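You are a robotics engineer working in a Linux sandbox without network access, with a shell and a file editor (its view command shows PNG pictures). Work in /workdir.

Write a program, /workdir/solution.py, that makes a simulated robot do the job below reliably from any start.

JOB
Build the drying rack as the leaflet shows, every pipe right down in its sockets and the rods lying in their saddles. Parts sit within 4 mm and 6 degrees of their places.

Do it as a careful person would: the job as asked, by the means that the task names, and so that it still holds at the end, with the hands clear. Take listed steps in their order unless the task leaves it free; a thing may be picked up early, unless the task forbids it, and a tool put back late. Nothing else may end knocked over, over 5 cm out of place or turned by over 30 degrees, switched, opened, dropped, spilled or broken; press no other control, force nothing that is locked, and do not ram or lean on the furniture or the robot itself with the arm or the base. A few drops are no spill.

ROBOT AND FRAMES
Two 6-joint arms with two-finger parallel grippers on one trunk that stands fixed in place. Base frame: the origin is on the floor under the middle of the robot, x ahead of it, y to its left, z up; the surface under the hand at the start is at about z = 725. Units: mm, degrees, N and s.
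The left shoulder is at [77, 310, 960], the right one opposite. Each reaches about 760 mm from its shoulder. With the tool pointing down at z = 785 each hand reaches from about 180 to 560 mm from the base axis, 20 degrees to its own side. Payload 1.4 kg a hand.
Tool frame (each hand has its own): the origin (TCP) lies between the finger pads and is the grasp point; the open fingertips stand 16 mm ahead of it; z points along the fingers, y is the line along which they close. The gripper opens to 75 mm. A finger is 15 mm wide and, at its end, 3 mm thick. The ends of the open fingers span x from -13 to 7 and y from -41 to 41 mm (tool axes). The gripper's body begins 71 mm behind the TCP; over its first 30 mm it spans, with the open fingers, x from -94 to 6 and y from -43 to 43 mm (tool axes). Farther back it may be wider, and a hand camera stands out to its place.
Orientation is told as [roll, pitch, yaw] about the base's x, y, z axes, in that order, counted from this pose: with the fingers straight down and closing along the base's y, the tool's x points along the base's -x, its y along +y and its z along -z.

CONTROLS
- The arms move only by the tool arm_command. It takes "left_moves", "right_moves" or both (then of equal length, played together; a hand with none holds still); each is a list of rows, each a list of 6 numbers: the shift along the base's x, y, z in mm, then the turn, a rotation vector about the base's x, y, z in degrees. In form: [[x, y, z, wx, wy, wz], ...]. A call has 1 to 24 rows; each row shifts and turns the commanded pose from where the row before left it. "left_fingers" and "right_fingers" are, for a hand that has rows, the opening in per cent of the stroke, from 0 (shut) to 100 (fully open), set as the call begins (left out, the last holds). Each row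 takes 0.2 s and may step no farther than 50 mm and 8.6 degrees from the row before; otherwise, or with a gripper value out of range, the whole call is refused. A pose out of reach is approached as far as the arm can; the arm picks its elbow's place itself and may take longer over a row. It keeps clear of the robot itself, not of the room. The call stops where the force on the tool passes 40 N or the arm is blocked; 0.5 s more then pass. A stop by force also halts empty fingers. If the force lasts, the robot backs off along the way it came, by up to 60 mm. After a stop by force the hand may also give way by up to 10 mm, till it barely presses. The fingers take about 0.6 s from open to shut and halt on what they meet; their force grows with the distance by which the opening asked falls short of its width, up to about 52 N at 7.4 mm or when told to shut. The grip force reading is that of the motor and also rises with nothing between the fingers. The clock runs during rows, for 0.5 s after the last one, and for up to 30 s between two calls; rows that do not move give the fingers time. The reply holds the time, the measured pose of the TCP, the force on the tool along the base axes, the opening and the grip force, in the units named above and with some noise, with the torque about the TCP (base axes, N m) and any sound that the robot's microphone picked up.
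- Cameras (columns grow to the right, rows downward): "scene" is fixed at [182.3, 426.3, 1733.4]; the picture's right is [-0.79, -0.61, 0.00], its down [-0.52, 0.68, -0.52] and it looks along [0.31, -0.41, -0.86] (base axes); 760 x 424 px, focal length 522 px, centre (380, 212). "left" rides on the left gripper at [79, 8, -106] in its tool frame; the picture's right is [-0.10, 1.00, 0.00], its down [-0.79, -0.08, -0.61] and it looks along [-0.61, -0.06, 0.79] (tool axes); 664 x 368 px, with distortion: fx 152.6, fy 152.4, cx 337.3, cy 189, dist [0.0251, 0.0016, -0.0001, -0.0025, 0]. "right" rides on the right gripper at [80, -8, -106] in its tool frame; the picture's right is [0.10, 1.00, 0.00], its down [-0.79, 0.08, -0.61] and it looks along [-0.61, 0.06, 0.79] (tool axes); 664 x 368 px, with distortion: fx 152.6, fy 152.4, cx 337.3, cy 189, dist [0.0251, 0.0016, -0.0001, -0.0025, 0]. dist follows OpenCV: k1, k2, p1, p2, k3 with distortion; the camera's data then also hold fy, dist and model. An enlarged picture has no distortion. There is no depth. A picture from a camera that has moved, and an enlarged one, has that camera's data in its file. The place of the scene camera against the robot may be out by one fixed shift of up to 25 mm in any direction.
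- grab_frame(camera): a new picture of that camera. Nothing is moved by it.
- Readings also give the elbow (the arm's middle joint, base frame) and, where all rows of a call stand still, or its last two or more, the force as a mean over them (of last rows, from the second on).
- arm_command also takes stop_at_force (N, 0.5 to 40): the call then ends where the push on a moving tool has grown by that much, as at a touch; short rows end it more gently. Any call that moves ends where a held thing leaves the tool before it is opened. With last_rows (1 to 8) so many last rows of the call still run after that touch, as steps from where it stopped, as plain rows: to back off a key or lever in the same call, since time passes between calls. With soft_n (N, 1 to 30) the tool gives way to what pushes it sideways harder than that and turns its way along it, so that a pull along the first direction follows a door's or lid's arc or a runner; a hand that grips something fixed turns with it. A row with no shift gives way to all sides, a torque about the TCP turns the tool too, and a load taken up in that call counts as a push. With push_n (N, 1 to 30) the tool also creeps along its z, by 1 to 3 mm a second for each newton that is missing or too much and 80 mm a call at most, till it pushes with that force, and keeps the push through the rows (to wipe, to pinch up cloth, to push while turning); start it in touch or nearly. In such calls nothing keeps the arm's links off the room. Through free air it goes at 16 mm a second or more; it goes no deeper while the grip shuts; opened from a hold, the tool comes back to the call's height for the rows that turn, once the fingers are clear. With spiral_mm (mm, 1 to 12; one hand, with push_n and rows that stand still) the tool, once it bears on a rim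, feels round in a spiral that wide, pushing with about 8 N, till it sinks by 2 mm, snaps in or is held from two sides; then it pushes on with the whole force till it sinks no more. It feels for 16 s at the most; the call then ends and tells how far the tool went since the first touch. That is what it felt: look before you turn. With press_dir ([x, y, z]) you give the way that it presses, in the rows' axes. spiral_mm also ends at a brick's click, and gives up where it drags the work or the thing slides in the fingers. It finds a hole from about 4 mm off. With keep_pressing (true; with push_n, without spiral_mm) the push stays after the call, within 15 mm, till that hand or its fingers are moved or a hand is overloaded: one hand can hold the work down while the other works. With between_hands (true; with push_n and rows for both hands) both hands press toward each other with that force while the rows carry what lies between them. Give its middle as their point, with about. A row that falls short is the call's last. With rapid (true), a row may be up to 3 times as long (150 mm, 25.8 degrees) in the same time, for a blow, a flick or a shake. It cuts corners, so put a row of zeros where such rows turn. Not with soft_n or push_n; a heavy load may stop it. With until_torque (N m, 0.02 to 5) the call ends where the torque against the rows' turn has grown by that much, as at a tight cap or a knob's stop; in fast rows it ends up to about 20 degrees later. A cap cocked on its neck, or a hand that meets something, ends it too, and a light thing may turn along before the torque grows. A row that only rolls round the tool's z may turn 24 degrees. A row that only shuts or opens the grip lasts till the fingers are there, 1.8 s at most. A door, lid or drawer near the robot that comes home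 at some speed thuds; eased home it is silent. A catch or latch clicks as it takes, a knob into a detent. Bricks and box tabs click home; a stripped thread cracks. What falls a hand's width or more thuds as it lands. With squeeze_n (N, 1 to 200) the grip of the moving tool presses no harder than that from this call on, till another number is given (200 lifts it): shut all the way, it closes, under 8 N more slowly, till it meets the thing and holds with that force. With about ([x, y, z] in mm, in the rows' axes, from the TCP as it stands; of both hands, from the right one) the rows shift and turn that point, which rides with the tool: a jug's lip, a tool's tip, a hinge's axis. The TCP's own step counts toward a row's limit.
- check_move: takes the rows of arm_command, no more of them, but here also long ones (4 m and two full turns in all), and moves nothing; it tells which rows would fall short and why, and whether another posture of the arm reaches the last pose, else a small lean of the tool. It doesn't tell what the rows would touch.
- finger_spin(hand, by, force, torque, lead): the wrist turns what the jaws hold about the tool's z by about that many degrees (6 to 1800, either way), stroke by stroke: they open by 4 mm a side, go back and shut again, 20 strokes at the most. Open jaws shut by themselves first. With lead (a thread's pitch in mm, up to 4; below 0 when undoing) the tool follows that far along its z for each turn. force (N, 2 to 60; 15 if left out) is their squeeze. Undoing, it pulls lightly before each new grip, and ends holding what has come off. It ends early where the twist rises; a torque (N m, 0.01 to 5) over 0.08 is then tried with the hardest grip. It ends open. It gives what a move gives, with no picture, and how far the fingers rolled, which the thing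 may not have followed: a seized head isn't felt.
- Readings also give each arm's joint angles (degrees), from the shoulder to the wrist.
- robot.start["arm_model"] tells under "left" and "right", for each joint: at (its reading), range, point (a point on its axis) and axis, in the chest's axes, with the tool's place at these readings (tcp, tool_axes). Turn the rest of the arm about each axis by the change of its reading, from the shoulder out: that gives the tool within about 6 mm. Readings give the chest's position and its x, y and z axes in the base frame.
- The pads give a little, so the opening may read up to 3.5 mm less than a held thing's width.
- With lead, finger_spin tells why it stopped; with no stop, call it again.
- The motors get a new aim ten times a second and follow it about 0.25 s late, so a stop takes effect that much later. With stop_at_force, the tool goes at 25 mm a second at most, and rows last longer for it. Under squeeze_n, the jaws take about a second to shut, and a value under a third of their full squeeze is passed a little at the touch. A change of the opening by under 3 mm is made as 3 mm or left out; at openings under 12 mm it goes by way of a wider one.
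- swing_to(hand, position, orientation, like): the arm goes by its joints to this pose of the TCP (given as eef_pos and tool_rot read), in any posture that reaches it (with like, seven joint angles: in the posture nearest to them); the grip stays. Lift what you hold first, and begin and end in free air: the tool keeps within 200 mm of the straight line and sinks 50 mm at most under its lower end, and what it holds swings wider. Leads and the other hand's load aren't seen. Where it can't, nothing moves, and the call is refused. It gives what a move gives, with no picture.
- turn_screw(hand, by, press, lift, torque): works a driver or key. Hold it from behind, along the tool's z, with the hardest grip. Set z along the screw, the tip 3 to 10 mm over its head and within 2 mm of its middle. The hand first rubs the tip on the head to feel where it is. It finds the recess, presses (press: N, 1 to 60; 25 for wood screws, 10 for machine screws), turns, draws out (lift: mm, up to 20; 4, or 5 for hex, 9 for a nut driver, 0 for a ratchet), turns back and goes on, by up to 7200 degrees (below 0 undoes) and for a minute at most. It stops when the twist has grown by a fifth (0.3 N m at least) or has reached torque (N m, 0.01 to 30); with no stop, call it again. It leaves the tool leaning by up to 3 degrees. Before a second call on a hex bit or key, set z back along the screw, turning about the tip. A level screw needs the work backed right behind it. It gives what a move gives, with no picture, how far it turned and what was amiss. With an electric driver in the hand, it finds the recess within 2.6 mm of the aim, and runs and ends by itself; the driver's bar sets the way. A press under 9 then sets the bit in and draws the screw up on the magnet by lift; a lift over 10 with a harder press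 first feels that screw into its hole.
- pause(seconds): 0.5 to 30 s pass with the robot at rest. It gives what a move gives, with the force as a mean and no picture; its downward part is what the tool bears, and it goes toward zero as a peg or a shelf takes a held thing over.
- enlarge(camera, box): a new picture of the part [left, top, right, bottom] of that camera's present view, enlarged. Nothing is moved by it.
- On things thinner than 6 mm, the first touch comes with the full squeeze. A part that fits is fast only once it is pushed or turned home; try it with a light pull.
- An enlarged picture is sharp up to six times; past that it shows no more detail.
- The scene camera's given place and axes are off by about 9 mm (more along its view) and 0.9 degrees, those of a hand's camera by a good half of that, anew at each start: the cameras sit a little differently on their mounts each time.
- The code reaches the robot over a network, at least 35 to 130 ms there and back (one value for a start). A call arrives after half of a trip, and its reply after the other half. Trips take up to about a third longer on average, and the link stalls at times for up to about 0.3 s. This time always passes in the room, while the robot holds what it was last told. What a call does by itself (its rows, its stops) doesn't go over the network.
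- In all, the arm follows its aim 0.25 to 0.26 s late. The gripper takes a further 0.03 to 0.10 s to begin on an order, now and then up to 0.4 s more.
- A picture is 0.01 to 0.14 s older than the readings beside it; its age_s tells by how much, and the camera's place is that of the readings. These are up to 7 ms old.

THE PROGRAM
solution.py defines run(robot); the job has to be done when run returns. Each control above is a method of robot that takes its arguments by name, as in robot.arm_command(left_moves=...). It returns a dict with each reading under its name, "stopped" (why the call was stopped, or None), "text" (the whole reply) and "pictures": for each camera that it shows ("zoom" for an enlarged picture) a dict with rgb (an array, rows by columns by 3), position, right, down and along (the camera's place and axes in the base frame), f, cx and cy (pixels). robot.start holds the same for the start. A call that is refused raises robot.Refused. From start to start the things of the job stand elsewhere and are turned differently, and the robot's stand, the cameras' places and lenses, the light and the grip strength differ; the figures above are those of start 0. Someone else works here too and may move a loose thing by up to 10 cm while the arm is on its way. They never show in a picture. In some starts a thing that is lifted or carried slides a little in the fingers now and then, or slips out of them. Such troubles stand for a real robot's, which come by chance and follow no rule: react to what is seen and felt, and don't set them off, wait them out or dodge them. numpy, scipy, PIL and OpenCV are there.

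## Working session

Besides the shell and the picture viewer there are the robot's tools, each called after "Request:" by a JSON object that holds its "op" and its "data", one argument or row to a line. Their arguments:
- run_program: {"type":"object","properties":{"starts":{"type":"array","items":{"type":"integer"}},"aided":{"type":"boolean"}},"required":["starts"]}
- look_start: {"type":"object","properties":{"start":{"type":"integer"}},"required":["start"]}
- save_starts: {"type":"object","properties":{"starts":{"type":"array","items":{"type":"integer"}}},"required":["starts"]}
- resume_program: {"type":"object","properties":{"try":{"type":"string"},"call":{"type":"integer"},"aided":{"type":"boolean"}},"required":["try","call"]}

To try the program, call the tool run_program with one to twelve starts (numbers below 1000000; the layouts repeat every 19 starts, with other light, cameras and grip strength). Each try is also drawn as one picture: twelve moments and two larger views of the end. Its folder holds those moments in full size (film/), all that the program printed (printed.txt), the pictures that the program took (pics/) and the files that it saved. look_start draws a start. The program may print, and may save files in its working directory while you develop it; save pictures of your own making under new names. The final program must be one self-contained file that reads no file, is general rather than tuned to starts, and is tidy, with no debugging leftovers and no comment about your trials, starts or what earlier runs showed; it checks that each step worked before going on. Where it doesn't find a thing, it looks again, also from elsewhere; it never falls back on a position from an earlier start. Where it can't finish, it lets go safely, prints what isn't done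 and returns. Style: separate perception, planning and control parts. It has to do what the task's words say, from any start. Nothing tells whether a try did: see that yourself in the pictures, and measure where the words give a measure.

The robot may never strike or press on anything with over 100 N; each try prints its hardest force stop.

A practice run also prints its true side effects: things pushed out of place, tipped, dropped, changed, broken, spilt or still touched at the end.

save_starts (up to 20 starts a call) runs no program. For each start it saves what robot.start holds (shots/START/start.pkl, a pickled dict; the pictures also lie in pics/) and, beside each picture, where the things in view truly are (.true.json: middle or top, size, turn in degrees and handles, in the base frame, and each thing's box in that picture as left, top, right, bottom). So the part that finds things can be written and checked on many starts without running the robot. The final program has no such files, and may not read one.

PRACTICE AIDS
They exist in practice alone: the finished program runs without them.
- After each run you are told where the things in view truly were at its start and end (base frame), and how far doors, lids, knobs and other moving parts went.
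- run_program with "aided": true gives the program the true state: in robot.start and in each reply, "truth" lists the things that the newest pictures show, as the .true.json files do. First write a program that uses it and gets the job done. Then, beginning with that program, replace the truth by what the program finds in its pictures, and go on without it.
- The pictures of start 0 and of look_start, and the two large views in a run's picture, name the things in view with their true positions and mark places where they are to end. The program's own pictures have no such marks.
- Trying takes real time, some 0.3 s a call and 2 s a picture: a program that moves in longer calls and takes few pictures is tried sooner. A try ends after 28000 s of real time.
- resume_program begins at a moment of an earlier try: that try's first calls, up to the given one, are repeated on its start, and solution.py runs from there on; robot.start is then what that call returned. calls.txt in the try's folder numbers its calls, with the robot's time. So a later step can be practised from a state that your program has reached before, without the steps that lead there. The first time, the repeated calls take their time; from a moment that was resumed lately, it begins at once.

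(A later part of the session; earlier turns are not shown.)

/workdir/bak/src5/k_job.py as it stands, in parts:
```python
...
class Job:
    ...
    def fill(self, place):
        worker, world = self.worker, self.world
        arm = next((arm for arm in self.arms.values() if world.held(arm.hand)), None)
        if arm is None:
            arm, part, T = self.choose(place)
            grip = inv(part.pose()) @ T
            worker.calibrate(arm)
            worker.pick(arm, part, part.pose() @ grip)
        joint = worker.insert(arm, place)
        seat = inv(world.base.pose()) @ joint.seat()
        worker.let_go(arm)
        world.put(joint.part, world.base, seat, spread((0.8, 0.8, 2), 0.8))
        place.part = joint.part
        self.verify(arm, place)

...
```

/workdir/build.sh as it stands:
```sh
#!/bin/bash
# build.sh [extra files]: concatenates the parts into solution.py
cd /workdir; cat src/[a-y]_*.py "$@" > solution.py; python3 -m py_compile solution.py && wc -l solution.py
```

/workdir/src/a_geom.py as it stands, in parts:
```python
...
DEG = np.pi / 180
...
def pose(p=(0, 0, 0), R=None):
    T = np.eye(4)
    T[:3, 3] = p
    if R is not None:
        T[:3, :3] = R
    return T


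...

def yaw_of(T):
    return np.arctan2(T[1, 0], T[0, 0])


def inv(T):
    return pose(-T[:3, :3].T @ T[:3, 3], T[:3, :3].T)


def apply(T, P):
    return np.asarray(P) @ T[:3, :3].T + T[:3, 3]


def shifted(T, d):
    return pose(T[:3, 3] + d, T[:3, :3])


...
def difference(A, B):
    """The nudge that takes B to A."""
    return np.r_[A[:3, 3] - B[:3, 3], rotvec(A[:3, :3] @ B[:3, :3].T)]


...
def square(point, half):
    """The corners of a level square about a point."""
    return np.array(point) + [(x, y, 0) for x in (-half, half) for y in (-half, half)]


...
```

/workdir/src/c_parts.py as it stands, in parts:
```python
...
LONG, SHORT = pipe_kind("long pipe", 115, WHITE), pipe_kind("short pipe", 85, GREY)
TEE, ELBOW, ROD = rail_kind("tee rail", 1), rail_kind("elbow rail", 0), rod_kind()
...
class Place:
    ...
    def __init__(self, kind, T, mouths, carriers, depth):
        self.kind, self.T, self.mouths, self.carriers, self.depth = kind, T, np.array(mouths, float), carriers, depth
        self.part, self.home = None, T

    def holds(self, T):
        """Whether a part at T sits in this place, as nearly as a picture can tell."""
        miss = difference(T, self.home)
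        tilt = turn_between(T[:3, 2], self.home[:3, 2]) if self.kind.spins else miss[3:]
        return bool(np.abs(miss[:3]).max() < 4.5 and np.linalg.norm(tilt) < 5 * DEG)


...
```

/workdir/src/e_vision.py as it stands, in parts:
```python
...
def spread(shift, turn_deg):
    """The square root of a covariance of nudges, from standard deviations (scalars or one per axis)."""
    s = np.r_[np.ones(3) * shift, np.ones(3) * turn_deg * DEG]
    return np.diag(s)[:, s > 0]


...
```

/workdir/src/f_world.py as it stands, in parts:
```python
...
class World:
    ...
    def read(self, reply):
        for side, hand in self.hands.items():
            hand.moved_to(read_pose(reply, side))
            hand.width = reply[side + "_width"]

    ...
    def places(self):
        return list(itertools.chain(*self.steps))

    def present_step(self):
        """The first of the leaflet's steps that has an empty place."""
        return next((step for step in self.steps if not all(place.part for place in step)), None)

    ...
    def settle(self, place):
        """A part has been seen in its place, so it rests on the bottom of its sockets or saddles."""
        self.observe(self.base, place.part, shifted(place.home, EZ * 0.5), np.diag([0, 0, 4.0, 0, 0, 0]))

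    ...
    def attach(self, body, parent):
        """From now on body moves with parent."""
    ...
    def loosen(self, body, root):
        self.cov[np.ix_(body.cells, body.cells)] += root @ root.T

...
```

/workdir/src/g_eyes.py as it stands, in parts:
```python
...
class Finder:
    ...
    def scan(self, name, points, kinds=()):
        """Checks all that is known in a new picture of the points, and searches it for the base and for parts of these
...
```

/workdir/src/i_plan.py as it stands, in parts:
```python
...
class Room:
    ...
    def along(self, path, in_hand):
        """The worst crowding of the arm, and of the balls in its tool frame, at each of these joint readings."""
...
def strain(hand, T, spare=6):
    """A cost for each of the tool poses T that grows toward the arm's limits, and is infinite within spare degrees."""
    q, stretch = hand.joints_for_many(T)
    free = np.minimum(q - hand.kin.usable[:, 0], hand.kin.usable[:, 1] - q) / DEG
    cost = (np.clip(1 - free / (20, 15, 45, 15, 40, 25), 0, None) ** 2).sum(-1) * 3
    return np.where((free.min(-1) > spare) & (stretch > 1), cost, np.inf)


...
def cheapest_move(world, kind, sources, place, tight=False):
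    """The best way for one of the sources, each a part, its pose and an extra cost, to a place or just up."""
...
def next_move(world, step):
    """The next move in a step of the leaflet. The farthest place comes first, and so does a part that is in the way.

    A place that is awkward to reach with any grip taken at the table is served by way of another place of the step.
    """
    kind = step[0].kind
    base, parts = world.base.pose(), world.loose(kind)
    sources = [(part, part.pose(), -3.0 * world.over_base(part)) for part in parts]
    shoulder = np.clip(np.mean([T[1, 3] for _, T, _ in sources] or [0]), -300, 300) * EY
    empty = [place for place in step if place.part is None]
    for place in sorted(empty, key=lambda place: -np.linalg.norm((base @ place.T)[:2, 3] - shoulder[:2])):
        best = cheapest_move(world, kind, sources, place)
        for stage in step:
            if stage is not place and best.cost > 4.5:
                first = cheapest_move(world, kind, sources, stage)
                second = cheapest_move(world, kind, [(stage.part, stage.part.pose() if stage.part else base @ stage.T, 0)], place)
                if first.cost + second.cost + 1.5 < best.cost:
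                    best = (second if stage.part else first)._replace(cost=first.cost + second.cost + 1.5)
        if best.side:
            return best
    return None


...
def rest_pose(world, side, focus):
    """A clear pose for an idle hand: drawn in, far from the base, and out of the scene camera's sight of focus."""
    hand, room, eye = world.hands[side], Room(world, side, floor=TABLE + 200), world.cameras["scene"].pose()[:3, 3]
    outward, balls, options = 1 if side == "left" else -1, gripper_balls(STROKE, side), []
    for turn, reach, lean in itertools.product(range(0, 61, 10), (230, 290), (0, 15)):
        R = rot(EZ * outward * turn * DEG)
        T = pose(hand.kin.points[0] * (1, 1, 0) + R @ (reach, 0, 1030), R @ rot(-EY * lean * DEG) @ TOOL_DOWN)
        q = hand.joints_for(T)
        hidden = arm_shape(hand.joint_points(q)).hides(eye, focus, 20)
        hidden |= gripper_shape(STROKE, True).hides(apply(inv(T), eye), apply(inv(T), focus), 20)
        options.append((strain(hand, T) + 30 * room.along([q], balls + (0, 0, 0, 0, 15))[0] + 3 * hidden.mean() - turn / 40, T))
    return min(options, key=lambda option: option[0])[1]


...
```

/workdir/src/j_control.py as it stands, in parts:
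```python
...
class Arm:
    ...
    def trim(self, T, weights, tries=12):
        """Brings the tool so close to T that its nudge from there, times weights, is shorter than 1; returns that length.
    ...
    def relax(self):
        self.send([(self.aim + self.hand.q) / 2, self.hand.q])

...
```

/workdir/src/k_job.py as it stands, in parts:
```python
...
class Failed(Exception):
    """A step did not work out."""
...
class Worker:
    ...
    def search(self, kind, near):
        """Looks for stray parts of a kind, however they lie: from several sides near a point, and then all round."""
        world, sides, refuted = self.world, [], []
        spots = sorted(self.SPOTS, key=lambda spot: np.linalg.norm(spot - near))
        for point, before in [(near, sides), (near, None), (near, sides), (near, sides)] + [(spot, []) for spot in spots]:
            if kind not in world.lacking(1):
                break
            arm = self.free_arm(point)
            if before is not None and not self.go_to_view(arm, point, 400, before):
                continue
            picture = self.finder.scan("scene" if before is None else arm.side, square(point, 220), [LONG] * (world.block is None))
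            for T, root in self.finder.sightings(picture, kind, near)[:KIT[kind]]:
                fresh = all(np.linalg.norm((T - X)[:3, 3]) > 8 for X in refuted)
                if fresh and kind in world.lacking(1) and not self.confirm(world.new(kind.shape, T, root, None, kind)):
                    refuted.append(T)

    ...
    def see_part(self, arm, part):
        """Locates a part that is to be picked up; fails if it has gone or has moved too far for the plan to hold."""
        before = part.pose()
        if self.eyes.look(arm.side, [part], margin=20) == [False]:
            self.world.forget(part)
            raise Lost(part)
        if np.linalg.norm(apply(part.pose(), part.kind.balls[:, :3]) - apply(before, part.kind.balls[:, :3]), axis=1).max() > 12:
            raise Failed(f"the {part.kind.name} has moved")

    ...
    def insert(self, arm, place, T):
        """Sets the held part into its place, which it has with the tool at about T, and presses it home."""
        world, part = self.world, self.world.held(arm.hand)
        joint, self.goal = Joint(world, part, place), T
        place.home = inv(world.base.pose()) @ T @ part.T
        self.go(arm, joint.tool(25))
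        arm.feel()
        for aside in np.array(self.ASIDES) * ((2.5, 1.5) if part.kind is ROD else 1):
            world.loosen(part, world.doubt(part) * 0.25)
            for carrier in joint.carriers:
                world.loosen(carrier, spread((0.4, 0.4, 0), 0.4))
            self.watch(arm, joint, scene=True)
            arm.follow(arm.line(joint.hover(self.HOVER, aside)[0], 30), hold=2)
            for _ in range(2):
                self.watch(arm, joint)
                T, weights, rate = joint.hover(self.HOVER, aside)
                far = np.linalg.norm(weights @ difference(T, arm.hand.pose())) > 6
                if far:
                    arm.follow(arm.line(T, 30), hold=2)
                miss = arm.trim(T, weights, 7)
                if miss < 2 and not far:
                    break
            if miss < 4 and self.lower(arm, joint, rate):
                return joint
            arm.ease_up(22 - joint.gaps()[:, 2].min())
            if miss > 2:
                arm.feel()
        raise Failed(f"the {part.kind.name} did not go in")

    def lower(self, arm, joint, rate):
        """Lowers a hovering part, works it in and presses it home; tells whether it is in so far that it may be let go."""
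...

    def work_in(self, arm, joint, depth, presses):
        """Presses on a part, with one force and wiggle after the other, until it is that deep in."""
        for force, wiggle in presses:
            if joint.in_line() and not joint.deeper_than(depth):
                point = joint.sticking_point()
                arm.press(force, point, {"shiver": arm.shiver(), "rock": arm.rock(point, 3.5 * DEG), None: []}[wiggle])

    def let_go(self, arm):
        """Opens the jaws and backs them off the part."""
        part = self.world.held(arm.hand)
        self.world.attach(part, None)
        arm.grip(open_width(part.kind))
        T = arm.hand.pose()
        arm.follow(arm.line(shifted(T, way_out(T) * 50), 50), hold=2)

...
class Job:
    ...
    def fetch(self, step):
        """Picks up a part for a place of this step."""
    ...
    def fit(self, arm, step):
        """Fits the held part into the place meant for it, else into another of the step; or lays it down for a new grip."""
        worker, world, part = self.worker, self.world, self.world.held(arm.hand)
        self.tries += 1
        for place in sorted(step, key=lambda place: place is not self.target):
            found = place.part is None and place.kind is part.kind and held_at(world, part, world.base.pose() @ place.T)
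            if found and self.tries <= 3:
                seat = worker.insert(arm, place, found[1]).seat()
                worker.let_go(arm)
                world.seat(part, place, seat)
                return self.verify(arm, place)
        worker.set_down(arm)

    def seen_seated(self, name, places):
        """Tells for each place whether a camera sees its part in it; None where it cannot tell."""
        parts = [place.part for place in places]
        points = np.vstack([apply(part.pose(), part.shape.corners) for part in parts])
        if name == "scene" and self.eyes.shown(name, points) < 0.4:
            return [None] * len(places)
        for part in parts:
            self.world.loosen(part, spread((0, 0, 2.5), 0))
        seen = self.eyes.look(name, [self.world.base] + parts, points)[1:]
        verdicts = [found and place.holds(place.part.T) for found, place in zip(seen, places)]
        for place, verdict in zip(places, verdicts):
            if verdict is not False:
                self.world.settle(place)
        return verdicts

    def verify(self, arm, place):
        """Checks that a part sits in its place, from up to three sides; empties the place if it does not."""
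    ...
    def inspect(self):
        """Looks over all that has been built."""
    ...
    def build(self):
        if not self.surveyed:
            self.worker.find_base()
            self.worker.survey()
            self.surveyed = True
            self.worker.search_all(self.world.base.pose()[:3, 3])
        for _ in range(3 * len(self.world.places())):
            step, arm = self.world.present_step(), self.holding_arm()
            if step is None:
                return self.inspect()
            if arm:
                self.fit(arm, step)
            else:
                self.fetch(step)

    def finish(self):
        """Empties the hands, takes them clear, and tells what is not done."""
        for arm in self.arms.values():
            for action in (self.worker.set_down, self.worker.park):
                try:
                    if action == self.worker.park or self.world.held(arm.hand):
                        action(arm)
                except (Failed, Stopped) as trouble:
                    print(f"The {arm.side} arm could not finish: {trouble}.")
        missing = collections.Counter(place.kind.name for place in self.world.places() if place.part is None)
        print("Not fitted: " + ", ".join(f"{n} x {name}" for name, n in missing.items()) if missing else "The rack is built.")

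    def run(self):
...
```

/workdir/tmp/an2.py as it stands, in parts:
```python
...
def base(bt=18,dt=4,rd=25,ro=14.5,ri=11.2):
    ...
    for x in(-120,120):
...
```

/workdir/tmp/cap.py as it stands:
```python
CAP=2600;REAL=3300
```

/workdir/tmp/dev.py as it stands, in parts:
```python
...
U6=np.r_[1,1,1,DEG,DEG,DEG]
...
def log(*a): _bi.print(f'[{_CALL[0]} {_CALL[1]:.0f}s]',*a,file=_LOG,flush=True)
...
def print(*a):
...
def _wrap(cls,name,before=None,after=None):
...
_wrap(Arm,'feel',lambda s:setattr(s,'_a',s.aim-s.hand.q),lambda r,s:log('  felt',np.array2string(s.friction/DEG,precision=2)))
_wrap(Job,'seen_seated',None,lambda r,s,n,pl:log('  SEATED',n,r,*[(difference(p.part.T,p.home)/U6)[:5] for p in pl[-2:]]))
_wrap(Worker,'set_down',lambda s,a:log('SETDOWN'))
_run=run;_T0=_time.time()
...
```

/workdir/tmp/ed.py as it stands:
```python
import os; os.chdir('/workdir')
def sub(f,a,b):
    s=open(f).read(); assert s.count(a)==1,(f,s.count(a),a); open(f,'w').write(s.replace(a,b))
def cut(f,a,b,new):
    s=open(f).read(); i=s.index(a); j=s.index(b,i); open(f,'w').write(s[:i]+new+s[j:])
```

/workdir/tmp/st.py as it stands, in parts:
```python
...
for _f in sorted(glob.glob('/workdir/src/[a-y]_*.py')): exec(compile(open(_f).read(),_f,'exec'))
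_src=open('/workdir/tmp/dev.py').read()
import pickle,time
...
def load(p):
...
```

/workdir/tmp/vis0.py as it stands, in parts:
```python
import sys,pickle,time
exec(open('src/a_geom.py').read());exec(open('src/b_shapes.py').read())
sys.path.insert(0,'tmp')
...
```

```bash
cd /workdir; python3 - <<'E'
exec(open('/workdir/tmp/ed.py').read())
f='src/c_parts.py'
sub(f,"""        self.part, self.home = None, T
""","""        self.part, self.home = None, T
        self.strict = kind is ROD   # a rod has play along its saddles; if it ends far off their middle, it is set anew, once
""")
sub(f,"""        return bool(np.abs(miss[:3]).max() < 4.5 and np.linalg.norm(tilt) < 5 * DEG)""",
"""        return bool((np.abs(miss[:3]) < (3.2 if self.strict else 5, 5, 5)).all() and np.linalg.norm(tilt) < 5 * DEG)""")
f='src/k_job.py'
sub(f,"self.world.loosen(part, spread((0, 0, 2.5), 0))","self.world.loosen(part, spread((1.5 * (part.kind is ROD), 0, 2.5), 0))")
sub(f,"""            self.world.attach(part, None)
            raise Failed(f"the {part.kind.name} does not sit right")""","""            self.world.attach(part, None)
            place.strict = False
            raise Failed(f"the {part.kind.name} does not sit right")""")
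sub(f,"""                    self.verify(arm, place)

""","""                    self.verify(arm, place)
                place.strict = False

""")
sub(f,"""            if arm:
                self.fit(arm, step)
            else:
                self.fetch(step)
""","""            if arm is None:
                self.fetch(step)
            else:
                self.fit(arm, step)
                if step[0].kind is ROD and self.world.present_step() not in (step, None):
                    self.inspect()
""")
sub(f,"""            if miss < 4 and self.lower(arm, joint, rate):
                return joint
""","""            if miss < 4 and self.lower(arm, joint, rate):
                if part.kind is ROD:
                    self.centre(arm, joint)
                return joint
""")
sub(f,'''    def work_in(self''','''    def centre(self, arm, joint):
        """Slides a rod along its saddles to its place over the base."""
        T = joint.part.pose()
        miss = (self.world.base.pose() @ joint.place.home - T)[:3, 3] @ T[:3, 2]
        if abs(miss) > 1.2:
            goal = shifted(arm.hand.pose(), T[:3, 2] * np.clip(miss, -3, 3))
            arm.trim(goal, np.diag(1 / np.array([0.9, 0.9, 2, DEG, DEG, 0.6 * DEG])), 4)
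            arm.relax()

    def work_in(self''')
sub(f,'''        """Looks for stray parts of a kind, however they lie: from several sides near a point, and then all round."""''','''        """Looks for stray parts of a kind, however they lie: from several sides near a point, then all round."""''')
sub(f,"""            picture = self.finder.scan("scene" if before is None else arm.side, square(point, 220), [LONG] * (world.block is None))
""","""            camera = "scene" if before is None else arm.side
            picture = self.finder.scan(camera, square(point, 220), [LONG] * (world.block is None))
""")
sub(f,"""        before = part.pose()
        if self.eyes.look""","""        points = part.kind.balls[:, :3]
        before = apply(part.pose(), points)
        if self.eyes.look""")
sub(f,"np.linalg.norm(apply(part.pose(), part.kind.balls[:, :3]) - apply(before, part.kind.balls[:, :3]), axis=1)","np.linalg.norm(apply(part.pose(), points) - before, axis=1)")
sub(f,"""        print("Not fitted: " + ", ".join(f"{n} x {name}" for name, n in missing.items()) if missing else "The rack is built.")
""","""        listed = ", ".join(f"{count} x {name}" for name, count in missing.items())
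        print(f"Not fitted: {listed}." if missing else "The rack is built.")
""")
cut('src/a_geom.py',"def yaw_of","def inv(","")
f='src/i_plan.py'
sub(f,"""                second = cheapest_move(world, kind, [(stage.part, stage.part.pose() if stage.part else base @ stage.T, 0)], place)
""","""                staged = stage.part, stage.part.pose() if stage.part else base @ stage.T, 0
                second = cheapest_move(world, kind, [staged], place)
""")
sub(f,"""        options.append((strain(hand, T) + 30 * room.along([q], balls + (0, 0, 0, 0, 15))[0] + 3 * hidden.mean() - turn / 40, T))
""","""        crowding = room.along([q], balls + (0, 0, 0, 0, 15))[0]
        options.append((strain(hand, T) + 30 * crowding + 3 * hidden.mean() - turn / 40, T))
""")
E
grep -n "yaw_of" tmp/*.py | head -3; cat tmp/t13.out | grep -v "Warn\|out+=" | tail -n +7
```

```text
tmp/se4.py:7:    print(n,[(np.linalg.norm(T[:3,3]-base[:3,3]).round(),round(wrap(yaw_of(T)-yaw_of(base),np.pi)/DEG),round(f.score,2),round(f.weakest,2),round(f.share,2)) for f,T,r in tr],f'{time.process_time()-t:.1f}s',flush=True)
tmp/t3.py:7:    out=f'{n} {w.base.T[:2,3]} {round(yaw_of(w.base.T)/DEG)}:'
tmp/t7.py:6:    out=f'{n} {w.base.T[:2,3]} {round(yaw_of(w.base.T)/DEG)}:'
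6: | tee far[689 188] direct l9.7; l6.5(q3 91,L20) l5.9(q3 61,L40) | elb far[689 188] direct Noneinf; r10.6(q3 53,L51) *l12.8(q3 49,L44) r6.6(q3 53,L53)
7: | tee far[446 -23] direct l0.7; l0.7(q3 60,L20) l0.1(q3 85,Lnan) | elb far[446 -23] direct r1.1; r3.5(q3 58,L20) *l4.4(q3 111,L31) r1.9(q3 60,L22)
8: | tee far[454 -17] direct l0.7; l0.7(q3 60,L20) l1.9(q3 110,L28) | elb far[454 -17] direct r0.8; r3.3(q3 71,L30) *l4.0(q3 107,L31) r1.5(q3 65,L22)
9: | tee far[504 -20] direct l1.4; l1.4(q3 70,L31) l1.9(q3 72,L22) | elb far[504 -20] direct r1.4; r4.5(q3 57,L30) *l4.7(q3 108,L36) r1.5(q3 57,L30)
10: | tee far[594   2] direct l3.2; l3.2(q3 52,L31) l0.1(q3 84,Lnan) | elb far[594   2] direct r5.4; r5.4(q3 53,L41) r0.6(q3 69,L20)
```

```bash
cd /workdir; pkill -f t13.py; pkill xargs; grep -v "Warn\|out+=" tmp/t13.out | tail -n +12; echo "CAP=2400;REAL=4000" > tmp/cap.py; python3 - <<'E'
exec(open('/workdir/tmp/ed.py').read())
sub('tmp/dev.py',"_wrap(Worker,'set_down'","_wrap(Worker,'centre',lambda s,a,j:log('  CENTRE',(difference(inv(s.world.base.pose())@j.part.pose(),j.place.home)/U6)[:3]),lambda r,s,a,j:log('  centred',(difference(inv(s.world.base.pose())@j.part.pose(),j.place.home)/U6)[:3]))\n_wrap(Arm,'ease_up',lambda s,h:setattr(s,'_T',s.hand.pose()),lambda r,s,h:log('  eased',difference(s.hand.pose(),s._T)/U6))\n_wrap(Worker,'set_down'")
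sub('tmp/dev.py',"*[(difference(p.part.T,p.home)/U6)[:5] for p in pl[-2:]]","*[(difference(p.part.T,p.home)/U6)[:5] for p in pl[-2:] if p.part]")
sub('tmp/dev.py',"log('  SEATED',n,r,","log('  SEATED',n,''.join(str(x)[0] for x in r),")
sub('tmp/dev.py',"_wrap(Job,'seen_seated'","_wrap(World,'settle',lambda w,p:log('    settle',p.kind.name,(difference(p.part.T,p.home)/U6)[:3]))\n_wrap(Job,'seen_seated'")
E
cp -r src bak/src10; ./build.sh tmp/dev.py tmp/cap.py; python3 -c "
import pyflakes" 2>&1 | tail -1
cat > tmp/t19.py <<'E'
exec(open('/workdir/tmp/st.py').read())
j=load('023_start224/s607.pkl');w=j.world
for p in w.places():
    p.strict=False
    if p.part: a=difference(p.part.T,p.home)[:3];w.settle(p);print(p.kind.name,a,difference(p.part.T,p.home)[:3],p.holds(p.part.T))
E
python3 tmp/t19.py
```

```text
11: | tee far[644 -10] direct l7.6; l6.1(q3 67,L20) *l7.1(q3 57,L48) l1.4(q3 71,L31) | elb far[644 -10] direct Noneinf; r7.6(q3 78,L14) *r7.6(q3 65,L53) r0.8(q3 78,L14)
12: | tee far[544  16] direct l1.2; l4.2(q3 57,L30) *r4.5(q3 110,L36) l1.5(q3 77,L40) | elb far[544  16] direct r2.7; r2.7(q3 69,L51) r1.5(q3 81,L31)
13: | tee far[570 135] direct l1.4; l1.4(q3 69,L22) l0.1(q3 105,Lnan) | elb far[570 135] direct Noneinf; r4.5(q3 64,L30) *l4.7(q3 60,L28) r1.6(q3 64,L30)
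2462 solution.py
ModuleNotFoundError: No module named 'pyflakes'
long pipe [ 0.21 -0.39  0.86] [ 0.23 -0.34  0.58] True
long pipe [ 0.13 -0.03  0.79] [ 0.11 -0.09  0.57] True
long pipe [-0.07 -0.08  1.37] [-0.15 -0.03  0.68] True
long pipe [ 0.06 -0.31  0.82] [ 0.05 -0.36  0.58] True
tee rail [1.08 2.06 1.58] [0.87 1.88 0.64] True
tee rail [-0.08  0.55  0.22] [-0.07  0.57  0.35] True
rod [-0.56 -0.4   0.35] [-0.55 -0.4   0.48] True
rod [-0.33 -0.09  1.26] [-0.39 -0.18  0.59] True
short pipe [0.52 1.78 0.97] [0.5  1.77 0.57] True
short pipe [-1.18 -0.43  1.2 ] [-1.18 -0.46  0.62] True
short pipe [-0.1   0.18  1.32] [-0.13  0.24  0.66] True
short pipe [0.88 0.34 1.16] [0.86 0.23 0.66] True
elbow rail [-0.01 -2.13  3.61] [-1.09 -3.62  0.6 ] True
elbow rail [ 0.36 -1.82  4.29] [ 0.04 -4.46  0.63] True
rod [ 0.08 -1.34 -0.89] [ 0.19 -1.03  0.28] True
```

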